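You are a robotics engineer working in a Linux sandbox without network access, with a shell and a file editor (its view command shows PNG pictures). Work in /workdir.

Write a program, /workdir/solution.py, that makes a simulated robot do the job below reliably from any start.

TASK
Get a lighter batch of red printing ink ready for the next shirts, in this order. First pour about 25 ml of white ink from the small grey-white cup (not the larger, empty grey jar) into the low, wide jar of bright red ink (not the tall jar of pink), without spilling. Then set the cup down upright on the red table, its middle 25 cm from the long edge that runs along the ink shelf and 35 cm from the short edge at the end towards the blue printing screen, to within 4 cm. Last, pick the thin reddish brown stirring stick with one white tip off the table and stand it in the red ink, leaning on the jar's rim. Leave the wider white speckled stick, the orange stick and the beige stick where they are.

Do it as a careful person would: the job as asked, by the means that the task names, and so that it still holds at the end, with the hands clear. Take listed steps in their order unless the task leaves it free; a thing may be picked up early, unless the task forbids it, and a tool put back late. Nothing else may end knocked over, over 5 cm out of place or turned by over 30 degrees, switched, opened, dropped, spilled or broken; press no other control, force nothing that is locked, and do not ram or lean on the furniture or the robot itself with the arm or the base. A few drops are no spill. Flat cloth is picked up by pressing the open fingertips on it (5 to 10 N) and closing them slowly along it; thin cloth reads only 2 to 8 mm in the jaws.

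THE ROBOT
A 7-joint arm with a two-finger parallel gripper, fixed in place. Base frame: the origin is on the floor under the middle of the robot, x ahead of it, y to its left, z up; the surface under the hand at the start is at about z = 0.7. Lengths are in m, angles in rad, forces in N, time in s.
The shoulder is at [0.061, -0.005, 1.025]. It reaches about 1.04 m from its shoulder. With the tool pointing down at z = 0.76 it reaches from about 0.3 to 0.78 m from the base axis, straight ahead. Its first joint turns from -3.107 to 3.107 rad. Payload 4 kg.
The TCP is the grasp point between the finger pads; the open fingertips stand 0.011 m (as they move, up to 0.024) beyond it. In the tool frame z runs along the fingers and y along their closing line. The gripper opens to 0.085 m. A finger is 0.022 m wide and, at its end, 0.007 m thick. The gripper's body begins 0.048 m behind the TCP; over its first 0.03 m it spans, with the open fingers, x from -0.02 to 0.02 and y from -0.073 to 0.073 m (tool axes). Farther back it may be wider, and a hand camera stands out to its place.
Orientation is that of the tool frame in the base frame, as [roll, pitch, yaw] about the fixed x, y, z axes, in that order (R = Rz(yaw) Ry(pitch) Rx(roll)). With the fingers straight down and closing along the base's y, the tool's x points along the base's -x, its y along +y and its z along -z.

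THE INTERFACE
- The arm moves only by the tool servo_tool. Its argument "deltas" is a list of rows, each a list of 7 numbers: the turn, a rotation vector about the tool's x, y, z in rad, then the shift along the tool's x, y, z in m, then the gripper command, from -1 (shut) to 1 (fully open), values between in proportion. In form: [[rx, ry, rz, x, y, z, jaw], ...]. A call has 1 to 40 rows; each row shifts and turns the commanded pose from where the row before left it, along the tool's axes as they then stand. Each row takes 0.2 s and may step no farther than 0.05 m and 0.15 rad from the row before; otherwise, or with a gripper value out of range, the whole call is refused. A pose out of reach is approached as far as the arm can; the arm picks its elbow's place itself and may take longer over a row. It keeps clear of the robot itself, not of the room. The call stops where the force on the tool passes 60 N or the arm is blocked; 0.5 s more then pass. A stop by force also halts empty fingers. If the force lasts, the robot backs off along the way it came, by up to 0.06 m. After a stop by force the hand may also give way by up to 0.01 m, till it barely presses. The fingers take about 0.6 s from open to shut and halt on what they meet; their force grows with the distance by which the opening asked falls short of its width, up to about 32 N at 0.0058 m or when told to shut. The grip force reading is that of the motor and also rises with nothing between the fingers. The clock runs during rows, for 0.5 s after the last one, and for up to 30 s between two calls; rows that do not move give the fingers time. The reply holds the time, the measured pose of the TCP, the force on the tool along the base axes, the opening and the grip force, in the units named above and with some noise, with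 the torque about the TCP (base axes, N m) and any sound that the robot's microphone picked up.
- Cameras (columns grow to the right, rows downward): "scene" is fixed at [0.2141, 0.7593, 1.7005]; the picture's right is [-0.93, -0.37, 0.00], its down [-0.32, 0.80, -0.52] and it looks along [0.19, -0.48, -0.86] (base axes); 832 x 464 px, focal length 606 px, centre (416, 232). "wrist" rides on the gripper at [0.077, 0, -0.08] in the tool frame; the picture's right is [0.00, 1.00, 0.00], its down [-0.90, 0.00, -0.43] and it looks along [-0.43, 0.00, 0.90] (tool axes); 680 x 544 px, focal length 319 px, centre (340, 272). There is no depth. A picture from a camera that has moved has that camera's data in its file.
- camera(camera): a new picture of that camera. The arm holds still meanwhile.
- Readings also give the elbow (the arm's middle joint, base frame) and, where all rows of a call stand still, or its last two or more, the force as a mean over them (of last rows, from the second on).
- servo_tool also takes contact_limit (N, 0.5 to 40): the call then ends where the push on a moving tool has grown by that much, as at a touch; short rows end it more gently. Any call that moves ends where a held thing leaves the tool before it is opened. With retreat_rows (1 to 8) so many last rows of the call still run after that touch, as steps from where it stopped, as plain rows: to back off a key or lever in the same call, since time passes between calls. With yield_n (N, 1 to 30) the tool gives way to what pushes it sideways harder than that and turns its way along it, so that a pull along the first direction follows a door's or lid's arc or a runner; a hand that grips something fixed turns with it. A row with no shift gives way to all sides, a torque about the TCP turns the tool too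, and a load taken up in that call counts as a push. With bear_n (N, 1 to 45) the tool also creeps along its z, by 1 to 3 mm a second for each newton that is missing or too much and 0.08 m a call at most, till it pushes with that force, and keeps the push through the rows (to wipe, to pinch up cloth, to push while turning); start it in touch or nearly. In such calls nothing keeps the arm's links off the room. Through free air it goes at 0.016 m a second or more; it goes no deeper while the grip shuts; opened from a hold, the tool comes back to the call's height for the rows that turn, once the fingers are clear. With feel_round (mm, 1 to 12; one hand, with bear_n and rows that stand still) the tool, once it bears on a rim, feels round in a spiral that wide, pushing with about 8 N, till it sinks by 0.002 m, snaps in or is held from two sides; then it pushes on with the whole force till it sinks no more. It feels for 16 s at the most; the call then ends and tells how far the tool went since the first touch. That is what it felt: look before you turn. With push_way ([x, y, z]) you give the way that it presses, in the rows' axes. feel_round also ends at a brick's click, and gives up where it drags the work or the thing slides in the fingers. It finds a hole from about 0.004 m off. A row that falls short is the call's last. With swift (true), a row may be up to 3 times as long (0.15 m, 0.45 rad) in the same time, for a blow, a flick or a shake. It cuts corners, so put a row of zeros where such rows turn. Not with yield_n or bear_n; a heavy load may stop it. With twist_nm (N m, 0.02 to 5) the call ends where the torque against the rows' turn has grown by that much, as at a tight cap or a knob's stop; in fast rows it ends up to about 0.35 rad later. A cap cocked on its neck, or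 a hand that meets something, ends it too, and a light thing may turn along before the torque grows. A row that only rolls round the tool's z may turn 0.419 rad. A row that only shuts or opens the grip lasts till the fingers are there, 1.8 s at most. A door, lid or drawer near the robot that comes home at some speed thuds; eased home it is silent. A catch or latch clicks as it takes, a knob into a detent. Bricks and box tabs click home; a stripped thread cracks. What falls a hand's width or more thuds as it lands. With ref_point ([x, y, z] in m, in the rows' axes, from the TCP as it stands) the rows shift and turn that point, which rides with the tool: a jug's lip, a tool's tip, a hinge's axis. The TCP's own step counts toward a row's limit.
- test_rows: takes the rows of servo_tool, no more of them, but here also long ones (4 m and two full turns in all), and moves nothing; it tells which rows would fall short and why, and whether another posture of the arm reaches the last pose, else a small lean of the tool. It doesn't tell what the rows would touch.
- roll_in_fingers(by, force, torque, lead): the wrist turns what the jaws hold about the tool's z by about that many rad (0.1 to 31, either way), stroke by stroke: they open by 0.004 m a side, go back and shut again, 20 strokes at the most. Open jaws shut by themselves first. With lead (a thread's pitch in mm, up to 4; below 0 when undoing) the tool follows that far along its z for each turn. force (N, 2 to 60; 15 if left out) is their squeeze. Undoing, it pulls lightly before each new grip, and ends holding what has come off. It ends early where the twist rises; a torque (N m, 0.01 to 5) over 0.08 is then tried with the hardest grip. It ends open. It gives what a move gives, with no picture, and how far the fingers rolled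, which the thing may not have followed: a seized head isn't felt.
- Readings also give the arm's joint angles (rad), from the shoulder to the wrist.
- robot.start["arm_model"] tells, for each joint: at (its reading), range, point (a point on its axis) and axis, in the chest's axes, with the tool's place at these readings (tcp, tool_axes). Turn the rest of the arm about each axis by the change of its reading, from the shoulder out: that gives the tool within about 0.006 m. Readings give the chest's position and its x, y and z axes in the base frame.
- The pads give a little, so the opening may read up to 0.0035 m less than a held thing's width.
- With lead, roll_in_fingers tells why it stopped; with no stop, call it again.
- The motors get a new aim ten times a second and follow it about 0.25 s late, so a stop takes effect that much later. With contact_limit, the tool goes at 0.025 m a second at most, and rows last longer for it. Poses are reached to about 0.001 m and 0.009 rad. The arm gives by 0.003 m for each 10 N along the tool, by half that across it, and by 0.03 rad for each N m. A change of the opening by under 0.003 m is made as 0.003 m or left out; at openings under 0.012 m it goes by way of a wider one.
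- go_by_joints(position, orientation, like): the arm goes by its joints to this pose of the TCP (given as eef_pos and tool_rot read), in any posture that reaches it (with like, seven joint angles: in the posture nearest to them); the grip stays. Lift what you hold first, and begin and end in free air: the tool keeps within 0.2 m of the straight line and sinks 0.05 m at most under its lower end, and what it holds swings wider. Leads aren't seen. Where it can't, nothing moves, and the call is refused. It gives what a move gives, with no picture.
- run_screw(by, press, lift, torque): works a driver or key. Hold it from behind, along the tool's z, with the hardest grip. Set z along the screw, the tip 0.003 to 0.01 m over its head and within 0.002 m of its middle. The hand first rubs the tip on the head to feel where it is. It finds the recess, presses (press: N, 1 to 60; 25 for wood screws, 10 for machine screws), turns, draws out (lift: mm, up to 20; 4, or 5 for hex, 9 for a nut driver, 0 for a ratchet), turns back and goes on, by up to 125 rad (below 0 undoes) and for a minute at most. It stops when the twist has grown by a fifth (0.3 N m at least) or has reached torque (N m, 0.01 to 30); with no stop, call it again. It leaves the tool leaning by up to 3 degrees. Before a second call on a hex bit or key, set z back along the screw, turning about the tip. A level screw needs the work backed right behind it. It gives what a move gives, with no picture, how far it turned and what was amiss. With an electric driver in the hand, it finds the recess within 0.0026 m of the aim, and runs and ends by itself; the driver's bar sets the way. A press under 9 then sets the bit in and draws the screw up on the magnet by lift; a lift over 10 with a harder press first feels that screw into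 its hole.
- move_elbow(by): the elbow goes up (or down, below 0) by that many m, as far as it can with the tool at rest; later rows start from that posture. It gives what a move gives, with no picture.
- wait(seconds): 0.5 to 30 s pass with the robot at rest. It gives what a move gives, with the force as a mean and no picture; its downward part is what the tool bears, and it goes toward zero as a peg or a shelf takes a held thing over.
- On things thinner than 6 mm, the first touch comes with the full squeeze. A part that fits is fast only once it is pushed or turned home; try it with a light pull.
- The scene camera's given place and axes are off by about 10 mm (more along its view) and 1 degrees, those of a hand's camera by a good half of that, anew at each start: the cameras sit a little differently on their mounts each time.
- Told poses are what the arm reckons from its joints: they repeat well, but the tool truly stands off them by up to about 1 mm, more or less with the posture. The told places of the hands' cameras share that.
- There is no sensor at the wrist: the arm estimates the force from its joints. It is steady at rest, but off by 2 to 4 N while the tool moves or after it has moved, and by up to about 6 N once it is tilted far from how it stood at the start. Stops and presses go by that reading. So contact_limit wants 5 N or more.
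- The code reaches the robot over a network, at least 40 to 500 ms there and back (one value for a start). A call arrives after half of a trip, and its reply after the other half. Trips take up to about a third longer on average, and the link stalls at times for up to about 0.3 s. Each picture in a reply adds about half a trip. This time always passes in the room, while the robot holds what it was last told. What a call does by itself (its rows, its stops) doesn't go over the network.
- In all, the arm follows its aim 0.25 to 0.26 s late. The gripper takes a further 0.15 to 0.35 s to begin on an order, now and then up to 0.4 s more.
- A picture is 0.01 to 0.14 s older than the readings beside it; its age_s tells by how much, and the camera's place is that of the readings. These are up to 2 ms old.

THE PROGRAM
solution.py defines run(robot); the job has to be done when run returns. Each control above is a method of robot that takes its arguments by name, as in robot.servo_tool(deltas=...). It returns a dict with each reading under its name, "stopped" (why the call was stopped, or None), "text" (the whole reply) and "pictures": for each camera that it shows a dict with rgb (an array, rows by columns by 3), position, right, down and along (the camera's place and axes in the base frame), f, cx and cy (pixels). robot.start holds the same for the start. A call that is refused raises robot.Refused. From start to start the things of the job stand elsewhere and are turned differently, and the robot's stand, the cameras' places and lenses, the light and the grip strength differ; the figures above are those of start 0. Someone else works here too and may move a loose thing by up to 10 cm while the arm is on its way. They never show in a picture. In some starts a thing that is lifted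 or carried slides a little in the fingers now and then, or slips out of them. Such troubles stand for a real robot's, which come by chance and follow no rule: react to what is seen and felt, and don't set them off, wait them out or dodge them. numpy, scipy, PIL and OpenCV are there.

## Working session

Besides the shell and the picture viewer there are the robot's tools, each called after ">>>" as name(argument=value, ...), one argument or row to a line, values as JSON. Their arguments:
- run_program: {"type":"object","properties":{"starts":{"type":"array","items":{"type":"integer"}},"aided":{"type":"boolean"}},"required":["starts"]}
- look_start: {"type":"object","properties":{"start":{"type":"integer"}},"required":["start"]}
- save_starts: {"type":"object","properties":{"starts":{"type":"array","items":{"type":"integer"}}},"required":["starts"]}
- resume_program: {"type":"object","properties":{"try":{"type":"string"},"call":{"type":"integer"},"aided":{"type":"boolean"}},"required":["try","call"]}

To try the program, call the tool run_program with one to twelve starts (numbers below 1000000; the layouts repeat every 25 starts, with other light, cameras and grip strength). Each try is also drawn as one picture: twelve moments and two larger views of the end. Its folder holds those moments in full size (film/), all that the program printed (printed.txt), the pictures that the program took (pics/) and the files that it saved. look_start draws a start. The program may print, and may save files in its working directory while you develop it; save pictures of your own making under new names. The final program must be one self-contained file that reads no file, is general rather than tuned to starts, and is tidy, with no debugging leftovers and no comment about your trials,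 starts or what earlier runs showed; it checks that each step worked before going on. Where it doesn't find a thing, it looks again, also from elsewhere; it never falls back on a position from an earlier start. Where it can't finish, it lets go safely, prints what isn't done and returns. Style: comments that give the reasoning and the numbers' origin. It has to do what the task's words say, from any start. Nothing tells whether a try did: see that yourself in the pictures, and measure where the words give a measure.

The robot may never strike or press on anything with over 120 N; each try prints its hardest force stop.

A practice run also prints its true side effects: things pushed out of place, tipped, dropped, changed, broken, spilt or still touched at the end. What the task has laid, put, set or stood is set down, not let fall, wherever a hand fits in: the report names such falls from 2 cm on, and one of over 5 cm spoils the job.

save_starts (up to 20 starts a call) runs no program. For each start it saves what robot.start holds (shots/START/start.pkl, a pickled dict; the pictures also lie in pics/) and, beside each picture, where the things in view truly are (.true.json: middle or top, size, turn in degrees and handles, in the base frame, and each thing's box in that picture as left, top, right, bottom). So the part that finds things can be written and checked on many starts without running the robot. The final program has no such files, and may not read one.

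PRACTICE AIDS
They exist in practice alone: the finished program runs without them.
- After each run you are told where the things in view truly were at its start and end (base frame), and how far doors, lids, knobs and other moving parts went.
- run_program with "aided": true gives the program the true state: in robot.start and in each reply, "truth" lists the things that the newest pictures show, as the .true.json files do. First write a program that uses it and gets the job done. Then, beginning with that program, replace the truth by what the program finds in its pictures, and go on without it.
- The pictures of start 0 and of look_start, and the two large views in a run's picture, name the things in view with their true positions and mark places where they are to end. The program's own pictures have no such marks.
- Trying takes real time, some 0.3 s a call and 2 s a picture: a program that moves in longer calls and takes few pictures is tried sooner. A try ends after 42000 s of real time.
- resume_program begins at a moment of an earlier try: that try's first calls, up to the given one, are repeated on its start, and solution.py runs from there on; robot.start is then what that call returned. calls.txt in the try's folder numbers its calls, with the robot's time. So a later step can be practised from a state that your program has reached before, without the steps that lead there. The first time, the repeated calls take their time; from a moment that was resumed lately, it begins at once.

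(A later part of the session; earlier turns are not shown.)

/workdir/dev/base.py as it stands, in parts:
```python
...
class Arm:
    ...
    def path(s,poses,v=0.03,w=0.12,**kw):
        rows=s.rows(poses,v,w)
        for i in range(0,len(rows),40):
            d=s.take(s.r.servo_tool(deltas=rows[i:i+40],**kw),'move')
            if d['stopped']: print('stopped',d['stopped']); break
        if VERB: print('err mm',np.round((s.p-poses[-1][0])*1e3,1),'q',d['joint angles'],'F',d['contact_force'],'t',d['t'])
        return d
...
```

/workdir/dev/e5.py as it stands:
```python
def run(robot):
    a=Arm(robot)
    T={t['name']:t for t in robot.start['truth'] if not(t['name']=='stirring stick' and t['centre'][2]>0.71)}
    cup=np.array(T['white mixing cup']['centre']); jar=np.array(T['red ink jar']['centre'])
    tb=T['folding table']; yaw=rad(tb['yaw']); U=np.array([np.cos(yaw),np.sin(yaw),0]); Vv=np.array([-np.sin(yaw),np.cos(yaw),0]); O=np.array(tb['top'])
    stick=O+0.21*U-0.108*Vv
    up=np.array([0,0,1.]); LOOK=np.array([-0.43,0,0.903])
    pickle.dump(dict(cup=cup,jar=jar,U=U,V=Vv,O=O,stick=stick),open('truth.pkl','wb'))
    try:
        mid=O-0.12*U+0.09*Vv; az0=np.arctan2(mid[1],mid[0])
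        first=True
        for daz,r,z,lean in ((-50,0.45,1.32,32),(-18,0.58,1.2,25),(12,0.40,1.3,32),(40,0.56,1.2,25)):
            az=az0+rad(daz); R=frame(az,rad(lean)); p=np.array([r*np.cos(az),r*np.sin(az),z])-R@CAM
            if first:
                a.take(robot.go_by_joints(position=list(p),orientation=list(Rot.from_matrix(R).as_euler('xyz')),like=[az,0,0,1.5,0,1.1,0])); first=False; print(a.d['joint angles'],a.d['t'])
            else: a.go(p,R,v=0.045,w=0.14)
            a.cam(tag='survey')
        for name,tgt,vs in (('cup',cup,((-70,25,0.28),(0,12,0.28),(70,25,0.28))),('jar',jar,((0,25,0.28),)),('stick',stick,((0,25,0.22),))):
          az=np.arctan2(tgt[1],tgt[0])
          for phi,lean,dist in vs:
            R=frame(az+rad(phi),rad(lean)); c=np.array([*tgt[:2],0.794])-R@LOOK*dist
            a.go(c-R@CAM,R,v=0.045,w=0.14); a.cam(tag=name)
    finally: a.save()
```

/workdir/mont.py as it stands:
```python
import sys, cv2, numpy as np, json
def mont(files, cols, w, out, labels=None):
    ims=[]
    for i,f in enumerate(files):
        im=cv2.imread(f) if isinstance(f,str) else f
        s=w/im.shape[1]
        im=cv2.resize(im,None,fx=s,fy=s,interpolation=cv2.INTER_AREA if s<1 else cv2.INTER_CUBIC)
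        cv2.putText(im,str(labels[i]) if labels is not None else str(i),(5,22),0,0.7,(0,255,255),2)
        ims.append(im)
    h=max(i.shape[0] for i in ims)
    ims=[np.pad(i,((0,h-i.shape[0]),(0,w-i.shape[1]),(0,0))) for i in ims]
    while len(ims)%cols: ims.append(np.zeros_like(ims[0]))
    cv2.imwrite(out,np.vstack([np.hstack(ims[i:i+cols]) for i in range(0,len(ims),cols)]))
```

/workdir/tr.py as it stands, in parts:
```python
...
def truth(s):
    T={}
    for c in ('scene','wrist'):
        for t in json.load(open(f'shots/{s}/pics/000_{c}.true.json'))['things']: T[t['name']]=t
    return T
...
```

```bash
cd /workdir; mkdir -p src; cat > src/a_head.py <<'E'
"""Pour 25 ml of white ink into the red ink, set the cup down, stand the stick in the jar.

All things are found with the hand camera. Its mounting error is solved for from several
views of the two rims, because the open jaws clear the cup by only 2 mm a side.
Lengths are in m, in the base frame, unless a name or comment says otherwise.
"""
from collections import namedtuple

import cv2
import numpy as np
from scipy import ndimage
from scipy.optimize import least_squares
from scipy.spatial.transform import Rotation

rad = np.radians
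UP = np.array([0.0, 0.0, 1.0])

# From the task's words.
TABLE_Z = 0.70
DOSE_ML = 25.0
FROM_SHELF_EDGE = 0.25
FROM_SCREEN_EDGE = 0.35

# The things' own measures: outer radius of the rim and its height over the table.
Vessel = namedtuple("Vessel", "name radius height")
CUP = Vessel("cup", 0.041, 0.094)
JAR = Vessel("red jar", 0.056, 0.085)
CUP_BORE = 0.0385          # inner radius
JAR_BORE = 0.054           # inner radius at the rim
JAR_FLOOR = 0.004          # inner floor over the table
STICK_LENGTH = 0.215
STICK_WIDTH = 0.011
STICK_THICKNESS = 0.004
TABLE_TRIM = 0.012         # pale metal strip round the red top


class GiveUp(Exception):
    """A step cannot be finished; the message says why."""


def unit(vector):
    return vector / np.linalg.norm(vector)


def heading(angle):
    """Level unit vectors at these angles from the base's x."""
    return np.stack([np.cos(angle), np.sin(angle), np.zeros_like(angle, float)], -1)


def bearing(vector):
    return np.arctan2(vector[1], vector[0])


def wrap(angle):
    return (angle + np.pi) % (2 * np.pi) - np.pi


def at_height(point, z):
    return np.array([point[0], point[1], z])


def level_distance(a, b):
    return np.hypot(a[0] - b[0], a[1] - b[1])


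def tool_axes(way, lean):
    """Tool axes with the camera's side towards `way`, the fingers swung that way by `lean`."""
    x = np.cos(lean) * heading(way) + np.sin(lean) * UP
    z = np.sin(lean) * heading(way) - np.cos(lean) * UP
    return np.column_stack([x, np.cross(z, x), z])


E
cat > src/b_view.py <<'E'
# ---------------------------------------------------------------- pictures

class View:
    """One picture with its camera. `mount` is the camera's error (shift and turn in its own
    axes); hand views share one array, so a better estimate improves the earlier ones too."""

    def __init__(self, picture, mount):
        self.rgb = np.asarray(picture["rgb"], np.float32)
        self.told_place = np.array(picture["position"], float)
        axes = np.column_stack([picture["right"], picture["down"], picture["along"]])
        self.told_axes = Rotation.from_matrix(axes).as_matrix()
        self.focal = picture["f"]
        self.middle = np.array([picture["cx"], picture["cy"]]) - 0.5
        self.mount = mount
        self.open = np.ones(self.rgb.shape[:2], np.float32)   # 0 where the hand is in the way

    def pose(self, mount=None):
        mount = self.mount if mount is None else mount
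        return (self.told_place + self.told_axes @ mount[:3],
                self.told_axes @ Rotation.from_rotvec(mount[3:]).as_matrix())

    def project(self, points):
        place, axes = self.pose()
        local = (points - place) @ axes
        return self.middle + self.focal * local[..., :2] / np.maximum(local[..., 2:], 1e-3)

    def rays(self, pixels, mount=None):
        place, axes = self.pose(mount)
        flat = (pixels - self.middle) / self.focal
        return place, np.concatenate([flat, np.ones_like(flat[..., :1])], -1) @ axes.T

    def cast(self, pixels, z, mount=None):
        """Where these pixels' rays meet the level plane at height z."""
        place, rays = self.rays(pixels, mount)
        return place + rays * (z - place[2]) / np.minimum(rays[..., 2:], -1e-3)

    def sample(self, image, points):
        """The image at a two-dimensional array of points; 0 outside the picture."""
        pixels = np.clip(self.project(points), -9, 9999).astype(np.float32)
        return cv2.remap(image, pixels, None, cv2.INTER_LINEAR)

    def sees(self, points):
        return self.sample(self.open, points) > 0.99

    def hide(self, points):
        """Mark the outline of these points as covered."""
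        pixels = np.clip(self.project(points), -3000, 3000).astype(np.int32)
        cv2.fillConvexPoly(self.open, cv2.convexHull(pixels), 0)

    def tints(self):
        """Redness and yellowness as logarithms of colour ratios, which shade leaves alone."""
        red, green, blue = np.log(cv2.GaussianBlur(self.rgb, (0, 0), 0.7) + 1).transpose(2, 0, 1)
        return red - (green + blue) / 2, green - blue

    def table_mask(self):
        # The red top has redness 0.6 to 1.25 (less in glare) and yellowness near 0.13 of that.
        # Red ink is far redder, pink has negative yellowness, wood and orange have much more.
        redness, yellowness = self.tints()
        mask = (redness > 0.35) & (redness < 1.45) & (abs(yellowness - 0.13 * redness) < 0.1)
        return (mask & (self.rgb[..., 0] > 40)).astype(np.float32)


def level_grid(middle, half, cell, z, axes=np.eye(3)):
    """Points of a level grid; its first index runs along axes[0], its second along axes[1]."""
    first, second = (np.arange(-h, h + cell / 2, cell) for h in np.broadcast_to(half, 2))
    return at_height(middle, z) + first[:, None, None] * axes[0] + second[None, :, None] * axes[1]


def disk(radius):
    return cv2.getStructuringElement(cv2.MORPH_ELLIPSE, (2 * radius + 1, 2 * radius + 1))


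def correlate(image, kernel):
    return cv2.filter2D(image.astype(np.float32), -1, kernel.astype(np.float32),
                        borderType=cv2.BORDER_CONSTANT)


# ---------------------------------------------------------------- the table

class Table:
    """The red top as a rectangle. axes[0] runs along it, axes[1] across it away from the robot."""

    def __init__(self, views):
        cell = 0.005
        grid = level_grid(np.zeros(2), 1.5, cell, TABLE_Z)
        red = np.zeros(grid.shape[:2], np.uint8)
        for view in views:
            red |= view.sample(view.table_mask(), grid) > 0.5
        # Opening drops specks; closing bridges the 2 cm hinge strip between the two halves.
        red = cv2.morphologyEx(red, cv2.MORPH_OPEN, disk(2))
        labels, count = ndimage.label(cv2.morphologyEx(red, cv2.MORPH_CLOSE, disk(4)))
        if not count:
            raise GiveUp("the red table is not in view")
        points = grid[(labels == np.bincount(labels[labels > 0]).argmax()) & (red > 0)]

        def spans(angle):
            low, high = np.percentile(points @ heading(angle + np.array([0, np.pi / 2])).T,
                                      [0.2, 99.8], axis=0)
            return low - TABLE_TRIM, high + TABLE_TRIM

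        # The tightest box round the red points lies along the edges.
        angle = min(rad(np.arange(0, 90, 0.5)), key=lambda a: np.prod(np.subtract(*spans(a))))
        low, high = spans(angle)
        if (high - low)[1] > (high - low)[0]:
            angle += np.pi / 2
        if points.mean(0) @ heading(angle + np.pi / 2) < 0:
            angle += np.pi
        low, high = spans(angle)
        self.axes = heading(angle + np.array([0, np.pi / 2]))
        self.middle = at_height((low + high) / 2 @ self.axes, TABLE_Z)
        self.half = (high - low) / 2

    def point(self, along, across):
        return self.middle + along * self.axes[0] + across * self.axes[1]

    def settle_edge(self, views, axis, side):
        """Move one edge to where red gives way to the pale trim; False if no view shows that."""
        outward, sideways = side * self.axes[axis], self.axes[1 - axis]
        cell, reach = 0.002, 0.04
        grid = level_grid(self.middle + self.half[axis] * outward,
                          (reach, self.half[1 - axis] - 0.06), cell, TABLE_Z, (outward, sideways))
        steps = np.zeros(grid.shape[:2], bool)
        for view in views:
            red = view.sample(view.table_mask(), grid) > 0.5
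            pale = view.sample((view.tints()[0] < 0.2).astype(np.float32), grid) > 0.5
            pale &= view.sees(grid) & (view.sample(view.rgb[..., 1], grid) > 90)
            steps[3:-2] |= red[:-5] & red[2:-3] & ~red[3:-2] & pale[5:]
        length = ndimage.maximum_filter1d(steps, 3, axis=0).sum(1) * cell
        if length.max() < 0.15:        # a jar's outline never runs straight for that long
            return False
        shift = length.argmax() * cell - reach + TABLE_TRIM
        self.half[axis] += shift / 2
        self.middle = self.middle + outward * shift / 2
        return True

    def screen_end(self, views):
        """+1 or -1: the end of axes[0] with the printing screen, a large even patch of sky
        blue (the blue jar is darker, the floor greyer, the rags are ragged); 0 if unseen."""
        best, end = 0, 0
        for view in views:
            redness, yellowness = view.tints()
            green = view.rgb[..., 1]
            rough = cv2.blur(abs(green - cv2.GaussianBlur(green, (0, 0), 2)), (7, 7))
            blue = (redness < -0.18) & (redness > -0.8) & (yellowness < -0.08) & (yellowness > -0.4)
            blue = (blue & (green > 70) & (rough < 3)).astype(np.uint8)
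            labels, count = ndimage.label(cv2.morphologyEx(blue, cv2.MORPH_OPEN, disk(5)))
            for label in range(1, count + 1):
                pixels = np.argwhere(labels == label)[:, ::-1]
                along = (view.cast(pixels.mean(0), TABLE_Z) - self.middle) @ self.axes[0]
                if len(pixels) > max(best, 600) and abs(along) > self.half[0]:
                    best, end = len(pixels), int(np.sign(along))
        return end


# ---------------------------------------------------------------- rims

def rim_scores(view, vessel, grid, cell):
    """For each grid point, how well the vessel's mouth fits there (0 to 1), and the share of
    its rim that is in sight. It needs edges along a ring of its radius, and its colour inside."""
    patch = np.log(view.sample(view.rgb, grid) + 30)
    seen = cv2.erode(view.sees(grid).astype(np.uint8), disk(1))
    first, second = (ndimage.gaussian_filter(patch, (1, 1, 0), order=order)
                     for order in ((1, 0, 0), (0, 1, 0)))
    # Doubling the edge's angle makes light-to-dark and dark-to-light count alike.
    twice = ((first + 1j * second) ** 2).sum(-1) / ((first ** 2 + second ** 2).sum(-1) + 0.03 ** 2)
    reach = int(vessel.radius / cell) + 3
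    steps = np.arange(-reach, reach + 1) * cell
    offsets = steps[:, None] + 1j * steps[None]
    ring = np.exp(-0.5 * ((abs(offsets) - vessel.radius) / 0.0015) ** 2)
    ring /= ring.sum()
    share = correlate(seen, ring)
    edges = (correlate(twice.real * seen, ring * np.cos(2 * np.angle(offsets)))
             + correlate(twice.imag * seen, ring * np.sin(2 * np.angle(offsets))))

    redness, yellowness = view.tints()
    if vessel is CUP:
        colour = (abs(redness) < 0.2) & (abs(yellowness) < 0.15) & (view.rgb[..., 1] > 45)
    else:
        colour = (redness > 1.2) & (yellowness < 0.12)
    inside = abs(offsets) < vessel.radius - 0.004
    filled = (correlate(view.sample(colour.astype(np.float32), grid) * seen, inside)
              / (correlate(seen, inside) + 1))
    # Glare may bleach a good part of the red ink, so half of the mouth in colour is enough.
    filled = np.minimum(filled / 0.5, 1) if vessel is JAR else filled ** 2
    return np.clip(edges, 0, 1) / np.maximum(share, 0.5) * filled, share


def rim_candidates(views, vessel, middle, half, axes=np.eye(3)):
    """Likely places of the rim's middle, best first. Only at its true height do views agree."""
    cell = 0.002
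    grid = level_grid(middle, np.add(half, vessel.radius), cell, TABLE_Z + vessel.height, axes)
    total, weight = 0, 0.3
    for view in views:
        score, share = rim_scores(view, vessel, grid, cell)
        # Until the camera's mounting error is known, views may disagree by about 1 cm.
        slack = disk(5 if len(views) > 1 else 0)
        total, weight = total + cv2.dilate(score, slack) * (share > 0.6), weight + (share > 0.6)
    score = cv2.GaussianBlur((total / weight).astype(np.float32), (0, 0), 2 if len(views) > 1 else 0.5)
    peaks = np.argwhere((score == ndimage.maximum_filter(score, 41)) & (score > 0.15))
    return [(score[i, j], grid[i, j]) for i, j in sorted(peaks, key=lambda p: -score[tuple(p)])[:3]]


def rim_contrast(view, vessel):
    """An image in which the rim is brighter than whatever lies behind it."""
    red, green, blue = view.rgb.transpose(2, 0, 1)
    return (green + blue) / 2 if vessel is CUP else red - green / 2


def strongest_fall(view, image, points):
    """Along each row of points, the pixel where the image falls most steeply, and how steeply."""
    fall = -ndimage.gaussian_filter1d(view.sample(image, points), 3, axis=1, order=1)
    index = fall.argmax(1)
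    rows = np.arange(len(points))
    return view.project(points[rows, index]), fall[rows, index]


Rim = namedtuple("Rim", "view pixels middle radius")


def trace_rim(view, vessel, guess):
    """Fit the rim's outer edge near `guess`, at its height; None if no clean circle is there."""
    circle = np.array([guess[0], guess[1], vessel.radius])
    for width in (0.006, 0.003):
        middle = at_height(circle, guess[2])
        outward = heading(rad(np.arange(0, 360, 3.0)))
        # Where the camera looks at the outer wall, the rim has no clean outline.
        outward = outward[outward @ (view.pose()[0] - middle) < vessel.radius + 0.01]
        points = middle + (circle[2] + np.linspace(-width, width, 61))[:, None] * outward[:, None]
        points = points[view.sees(points).all(1)]
        if len(points) < 35:
            return None
        pixels, _ = strongest_fall(view, rim_contrast(view, vessel), points)
        found = view.cast(pixels, guess[2])[:, :2]

        def misses(c):
            return np.append(np.linalg.norm(found - c[:2], axis=1) - c[2], c[2] - vessel.radius)

        circle = least_squares(misses, circle, loss="cauchy", f_scale=0.0005).x
    good = abs(misses(circle)[:-1]) < 0.0008
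    if good.mean() < 0.6 or abs(circle[2] / vessel.radius - 1) > 0.08:
        return None
    return Rim(view, pixels[good], at_height(circle, guess[2]), circle[2])


def find_rim(view, vessel, near, half=0.13):
    """The rim within `half` of `near`; the default covers a thing that was moved by 10 cm."""
    for score, place in rim_candidates([view], vessel, near, half):
        rim = trace_rim(view, vessel, at_height(place, near[2])) if score > 0.25 else None
        if rim:
            return rim
    return None


def solve_mount(sightings):
    """The hand camera's mounting error, from (vessel, rims) pairs of vessels seen from several
    sides. Returns it, each rim's middle and radius, and the worst view's median miss."""
    def misses(x):
        return [np.linalg.norm(rim.view.cast(rim.pixels, c[2], x[:6])[:, :2] - c[:2], axis=1) - c[3]
                for (_, rims), c in zip(sightings, x[6:].reshape(-1, 4)) for rim in rims]

    start = np.concatenate([np.zeros(6)] + [
        [*rims[-1].middle[:2], TABLE_Z + vessel.height, vessel.radius] for vessel, rims in sightings])
    # The told error is some 6 mm and 0.6 degrees; an edge point is good to about 0.4 mm.
    spread = np.array([0.006] * 3 + [0.012] * 3 + [1, 1, 0.002, 0.001] * len(sightings))
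    x = least_squares(lambda x: np.concatenate(misses(x) + [0.0004 * (x - start) / spread]),
                      start, loss="soft_l1", f_scale=0.0004, x_scale=0.001).x
    return x[:6], x[6:].reshape(-1, 4), max(np.median(abs(m)) for m in misses(x))


E
cat > dev/off.py <<'E'
import pickle,sys,time,glob,os
_ns={}
exec(''.join(open(f).read() for f in sorted(glob.glob('/workdir/src/*.py'))),globals())
def load(run):
    L=pickle.load(open(f'/workdir/runs/{run}/log.pkl','rb')); m=np.zeros(6); V=[]; S=[]; last=None
    for t,d in L:
        if 'eef_pos' in d: last=d
        for c,p in d.get('pictures',{}).items():
            v=View(p,m if c=='wrist' else np.zeros(6)); v.tag=t; v.read=last
            if c=='wrist':
                R=Rotation.from_euler('xyz',last['tool_rot']).as_matrix(); p0=np.array(last['eef_pos']); v.tool=(p0,R)
                if 'hide_hand' in globals(): hide_hand(v,p0,R,last['gripper_width'])
                V.append(v)
            else: S.append(v)
    return V,S,m
E
cat >> src/b_view.py <<'E'
def hide_hand(view, place, axes, opening):
    """Mark the fingers and the palm in a hand view, from the gripper's told measures."""
    def box(half_x, ys, z):
        return [(x, y, z) for x in (-half_x, half_x) for y in ys]

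    tip = 0.026 - 0.15 * opening
    parts = [box(0.023, (-0.075, 0.075), -0.046) + box(0.023, (-0.075, 0.075), -0.06)]
    for side in (-1, 1):
        parts.append(box(0.013, side * (opening / 2 + np.array([-0.002, 0.01])), tip)
                     + box(0.021, side * (opening / 2 + np.array([-0.008, 0.035])), -0.04))
    for part in parts:
        view.hide(place + np.array(part) @ axes.T)


E
cat > t7.py <<'E'
import sys; sys.path.insert(0,'dev')
from off import *
from mont import mont
ims=[]
for run in sorted(os.listdir('runs')):
    if not run.startswith('007') or run.endswith('6'): continue
    V,S,m=load(run); T=pickle.load(open(f'runs/{run}/truth.pkl','rb'))
    def rep(tb):
        f=lambda p: np.round([(p-T['O'])@T['U'],(p-T['O'])@T['V']],3)
        return f"{f(tb.point(*tb.half))} {f(tb.point(*-tb.half))} {np.degrees(bearing(tb.axes[0])-bearing(T['U'])):.1f}"
    t0=time.time(); tb=Table([S[0],V[0]]); print(run,'coarse',rep(tb))
    tb=Table(V[:5]); print('  fine',rep(tb),time.time()-t0)
    ok=[tb.settle_edge(V[:5],a,s) for a in (0,1) for s in (1,-1)]; print('  settled',ok,rep(tb),'screen',tb.screen_end(V[:5]),tb.screen_end(S),time.time()-t0)
    sight=[]
    for ves,tr in ((CUP,T['cup']),(JAR,T['jar'])):
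        C=rim_candidates(V[:5],ves,tb.middle,tb.half,tb.axes)
        print('  ',ves.name,[(round(float(s),2),np.round((p-tr)[:2]*1e3).tolist()) for s,p in C],time.time()-t0)
        rims=[find_rim(v,ves,C[0][1]) for v in V]
        print('     ',[None if r is None else (len(r.pixels),*np.round((r.middle-tr)[:2]*1e3).tolist(),round(float(r.radius)*1e3,1)) for r in rims])
        sight.append((ves,[r for r in rims if r]))
    mm,c,w=solve_mount(sight); m[:]=mm
    print('   mount',np.round(mm[:3]*1e3,1),np.round(np.degrees(mm[3:]),2),'cup',np.round((c[0]-[*T['cup'][:2],0.7,0])*1e3,1),'jar',np.round((c[1]-[*T['jar'][:2],0.7,0])*1e3,1),'worst',round(w*1e3,2),time.time()-t0)
    tb=Table(V); ok=[tb.settle_edge(V,a,s) for a in (0,1) for s in (1,-1)]; print('  settled',ok,rep(tb))
    v=V[2]; im=v.rgb[...,::-1].copy(); im[v.table_mask()>0]*=np.float32([0,1.5,0]); im[v.open==0]+=np.float32([80,0,0]); ims.append(np.clip(im,0,255).astype(np.uint8))
mont(ims,5,400,'v/a.png')
E
python3 t7.py
```

```text
007_start1 coarse [0.461 0.3  ] [-0.226 -0.237] -0.5
  fine [0.459 0.386] [-0.744 -0.228] -0.5 0.18349671363830566
  settled [True, True, True, True] [0.457 0.386] [-0.744 -0.228] -0.5 screen 1 0 0.31847643852233887
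   cup [(0.78, [-2.0, 9.0]), (0.34, [104.0, 73.0]), (0.33, [-94.0, -376.0])] 0.6810200214385986
      [None, None, (68, -7.0, 11.0, 42.0), (62, -4.0, 6.0, 41.7), (64, -1.0, 1.0, 41.6), (114, 2.0, 4.0, 42.2), (91, -5.0, 5.0, 42.1), (116, -7.0, -1.0, 42.3), (72, -6.0, 10.0, 42.4), None]
   red jar [(0.86, [-2.0, 8.0]), (0.27, [53.0, 240.0])] 1.2719604969024658
      [None, (55, -3.0, 11.0, 58.1), (87, -5.0, 7.0, 58.3), (70, -3.0, 4.0, 58.0), None, (78, 4.0, 0.0, 58.4), None, (39, -5.0, -6.0, 58.5), (120, -3.0, 5.0, 58.5), None]
   mount [3.9 2.5 8.6] [0.05 0.21 0.05] cup [-1.7 -0.1 94.  40.9] jar [-1.9 -0.5 84.3 57. ] worst 0.56 1.4904398918151855
  settled [True, True, True, True] [0.455 0.391] [-0.73  -0.228] -0.0
007_start3 coarse [0.449 0.406] [-0.727 -0.237] 1.0
  fine [0.461 0.379] [-0.737 -0.222] -1.0 0.17625951766967773
  settled [True, True, True, True] [0.463 0.379] [-0.739 -0.22 ] -1.0 screen 0 0 0.31145358085632324
   cup [(0.74, [-2.0, -3.0]), (0.33, [314.0, 226.0]), (0.32, [332.0, -18.0])] 0.6584498882293701
      [(71, -1.0, -6.0, 41.5), None, None, (80, -1.0, 2.0, 41.6), None, (115, 2.0, 0.0, 41.3), (91, -0.0, 0.0, 41.4), (114, -1.0, -3.0, 41.4), None, None]
   red jar [(0.85, [2.0, -3.0]), (0.34, [218.0, 101.0])] 1.224088191986084
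      [(67, 0.0, -9.0, 57.5), (39, 9.0, 2.0, 57.1), (82, 2.0, 1.0, 57.5), (69, -1.0, 1.0, 57.1), None, (74, 4.0, -2.0, 57.7), (56, 1.0, -2.0, 57.6), (53, -1.0, -4.0, 57.3), (120, -0.0, 0.0, 57.3), None]
   mount [-0.5 -2.8  3. ] [-0.25  0.47 -0.27] cup [ 1.  -2.  94.2 40.9] jar [ 1.  -2.3 84.9 56.8] worst 0.62 1.4431560039520264
  settled [True, True, True, True] [0.459 0.392] [-0.726 -0.224] -0.0
007_start4 coarse [0.452 0.357] [-0.728 -0.229] -0.0
  fine [0.464 0.371] [-0.74  -0.217] -1.0 0.16813278198242188
  settled [True, True, False, True] [0.462 0.371] [-0.744 -0.219] -1.0 screen 0 0 0.30286240577697754
   cup [(0.74, [-0.0, 8.0]), (0.34, [103.0, 60.0]), (0.29, [-69.0, 203.0])] 0.6526062488555908
      [None, None, (66, -1.0, 6.0, 41.1), (46, 3.0, 9.0, 41.4), None, (106, 3.0, 3.0, 41.5), (77, -2.0, 5.0, 41.3), (106, -6.0, 1.0, 41.3), (56, -2.0, 5.0, 41.1), None]
   red jar [(0.86, [2.0, 5.0]), (0.33, [26.0, 272.0])] 1.2052934169769287
      [None, None, (70, 1.0, 6.0, 57.3), (65, 7.0, 7.0, 57.7), None, (75, 7.0, -0.0, 57.9), (57, 0.0, 3.0, 57.3), None, (120, -1.0, 5.0, 57.2), None]
   mount [6.9 1.2 3.3] [-0.34 -0.49  0.28] cup [-1.1 -0.2 94.1 40.9] jar [-1.1 -0.9 85.5 56.5] worst 0.28 1.4032566547393799
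  settled [False, True, True, True] [0.504 0.388] [-0.734 -0.223] -0.5
007_start8 coarse [0.465 0.377] [-0.484 -0.21 ] -1.5
  fine [0.464 0.389] [-0.727 -0.226] -0.5 0.1516110897064209
  settled [True, True, True, True] [0.458 0.383] [-0.729 -0.226] -0.5 screen 0 0 0.2790813446044922
   cup [(0.83, [0.0, -3.0]), (0.38, [151.0, 308.0]), (0.31, [-104.0, -60.0])] 0.6024022102355957
      [(120, 2.0, 4.0, 42.3), None, (70, -4.0, -4.0, 41.9), None, None, (120, -6.0, 3.0, 41.9), (91, -4.0, -3.0, 42.1), (120, 2.0, -3.0, 41.8), None, None]
   red jar [(0.86, [0.0, 1.0]), (0.24, [36.0, 238.0])] 1.1321263313293457
      [(65, 4.0, 9.0, 58.1), (63, -6.0, -5.0, 57.6), (81, -3.0, -4.0, 57.8), (65, 4.0, -6.0, 58.2), None, (68, -5.0, 3.0, 57.4), None, (72, 6.0, 0.0, 58.2), (120, -3.0, -4.0, 57.8), None]
   mount [ 0.9 -5.7  4.1] [-0.16 -0.6   0.1 ] cup [-0.5  1.1 93.3 41.4] jar [-0.5  0.5 85.4 57. ] worst 0.36 1.3356616497039795
  settled [True, True, True, True] [0.457 0.385] [-0.734 -0.222] -0.5
007_start9 coarse [0.465 0.404] [-0.74  -0.225] -0.0
  fine [0.457 0.372] [-0.72  -0.221] -0.5 0.16892170906066895
  settled [True, True, True, True] [0.455 0.374] [-0.722 -0.217] -0.5 screen 1 0 0.29475855827331543
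   cup [(0.65, [-1.0, -2.0]), (0.3, [-113.0, 206.0]), (0.28, [-440.0, -71.0])] 0.6090583801269531
      [None, None, (69, 6.0, -4.0, 39.9), (64, -5.0, -3.0, 40.6), (62, -16.0, -1.0, 39.7), (118, 3.0, 2.0, 38.9), (90, 1.0, 2.0, 38.9), (117, -1.0, -0.0, 38.9), (76, 5.0, -3.0, 39.1), None]
   red jar [(0.79, [-0.0, -4.0]), (0.36, [27.0, 236.0])] 1.1242420673370361
      [None, (61, 6.0, -8.0, 55.8), (86, 2.0, -1.0, 55.2), (68, -9.0, -0.0, 55.6), None, (81, -2.0, 7.0, 54.0), (44, -5.0, 7.0, 53.9), (81, -6.0, 5.0, 54.0), (120, 0.0, 2.0, 53.9), None]
   mount [  1.6   1.4 -15.5] [-0.01  0.12 -0.29] cup [ 1.6  0.1 94.5 41.1] jar [ 0.9 -0.3 85.  56.9] worst 0.46 1.3372251987457275
  settled [True, True, True, True] [0.461 0.387] [-0.731 -0.222] -0.5
```

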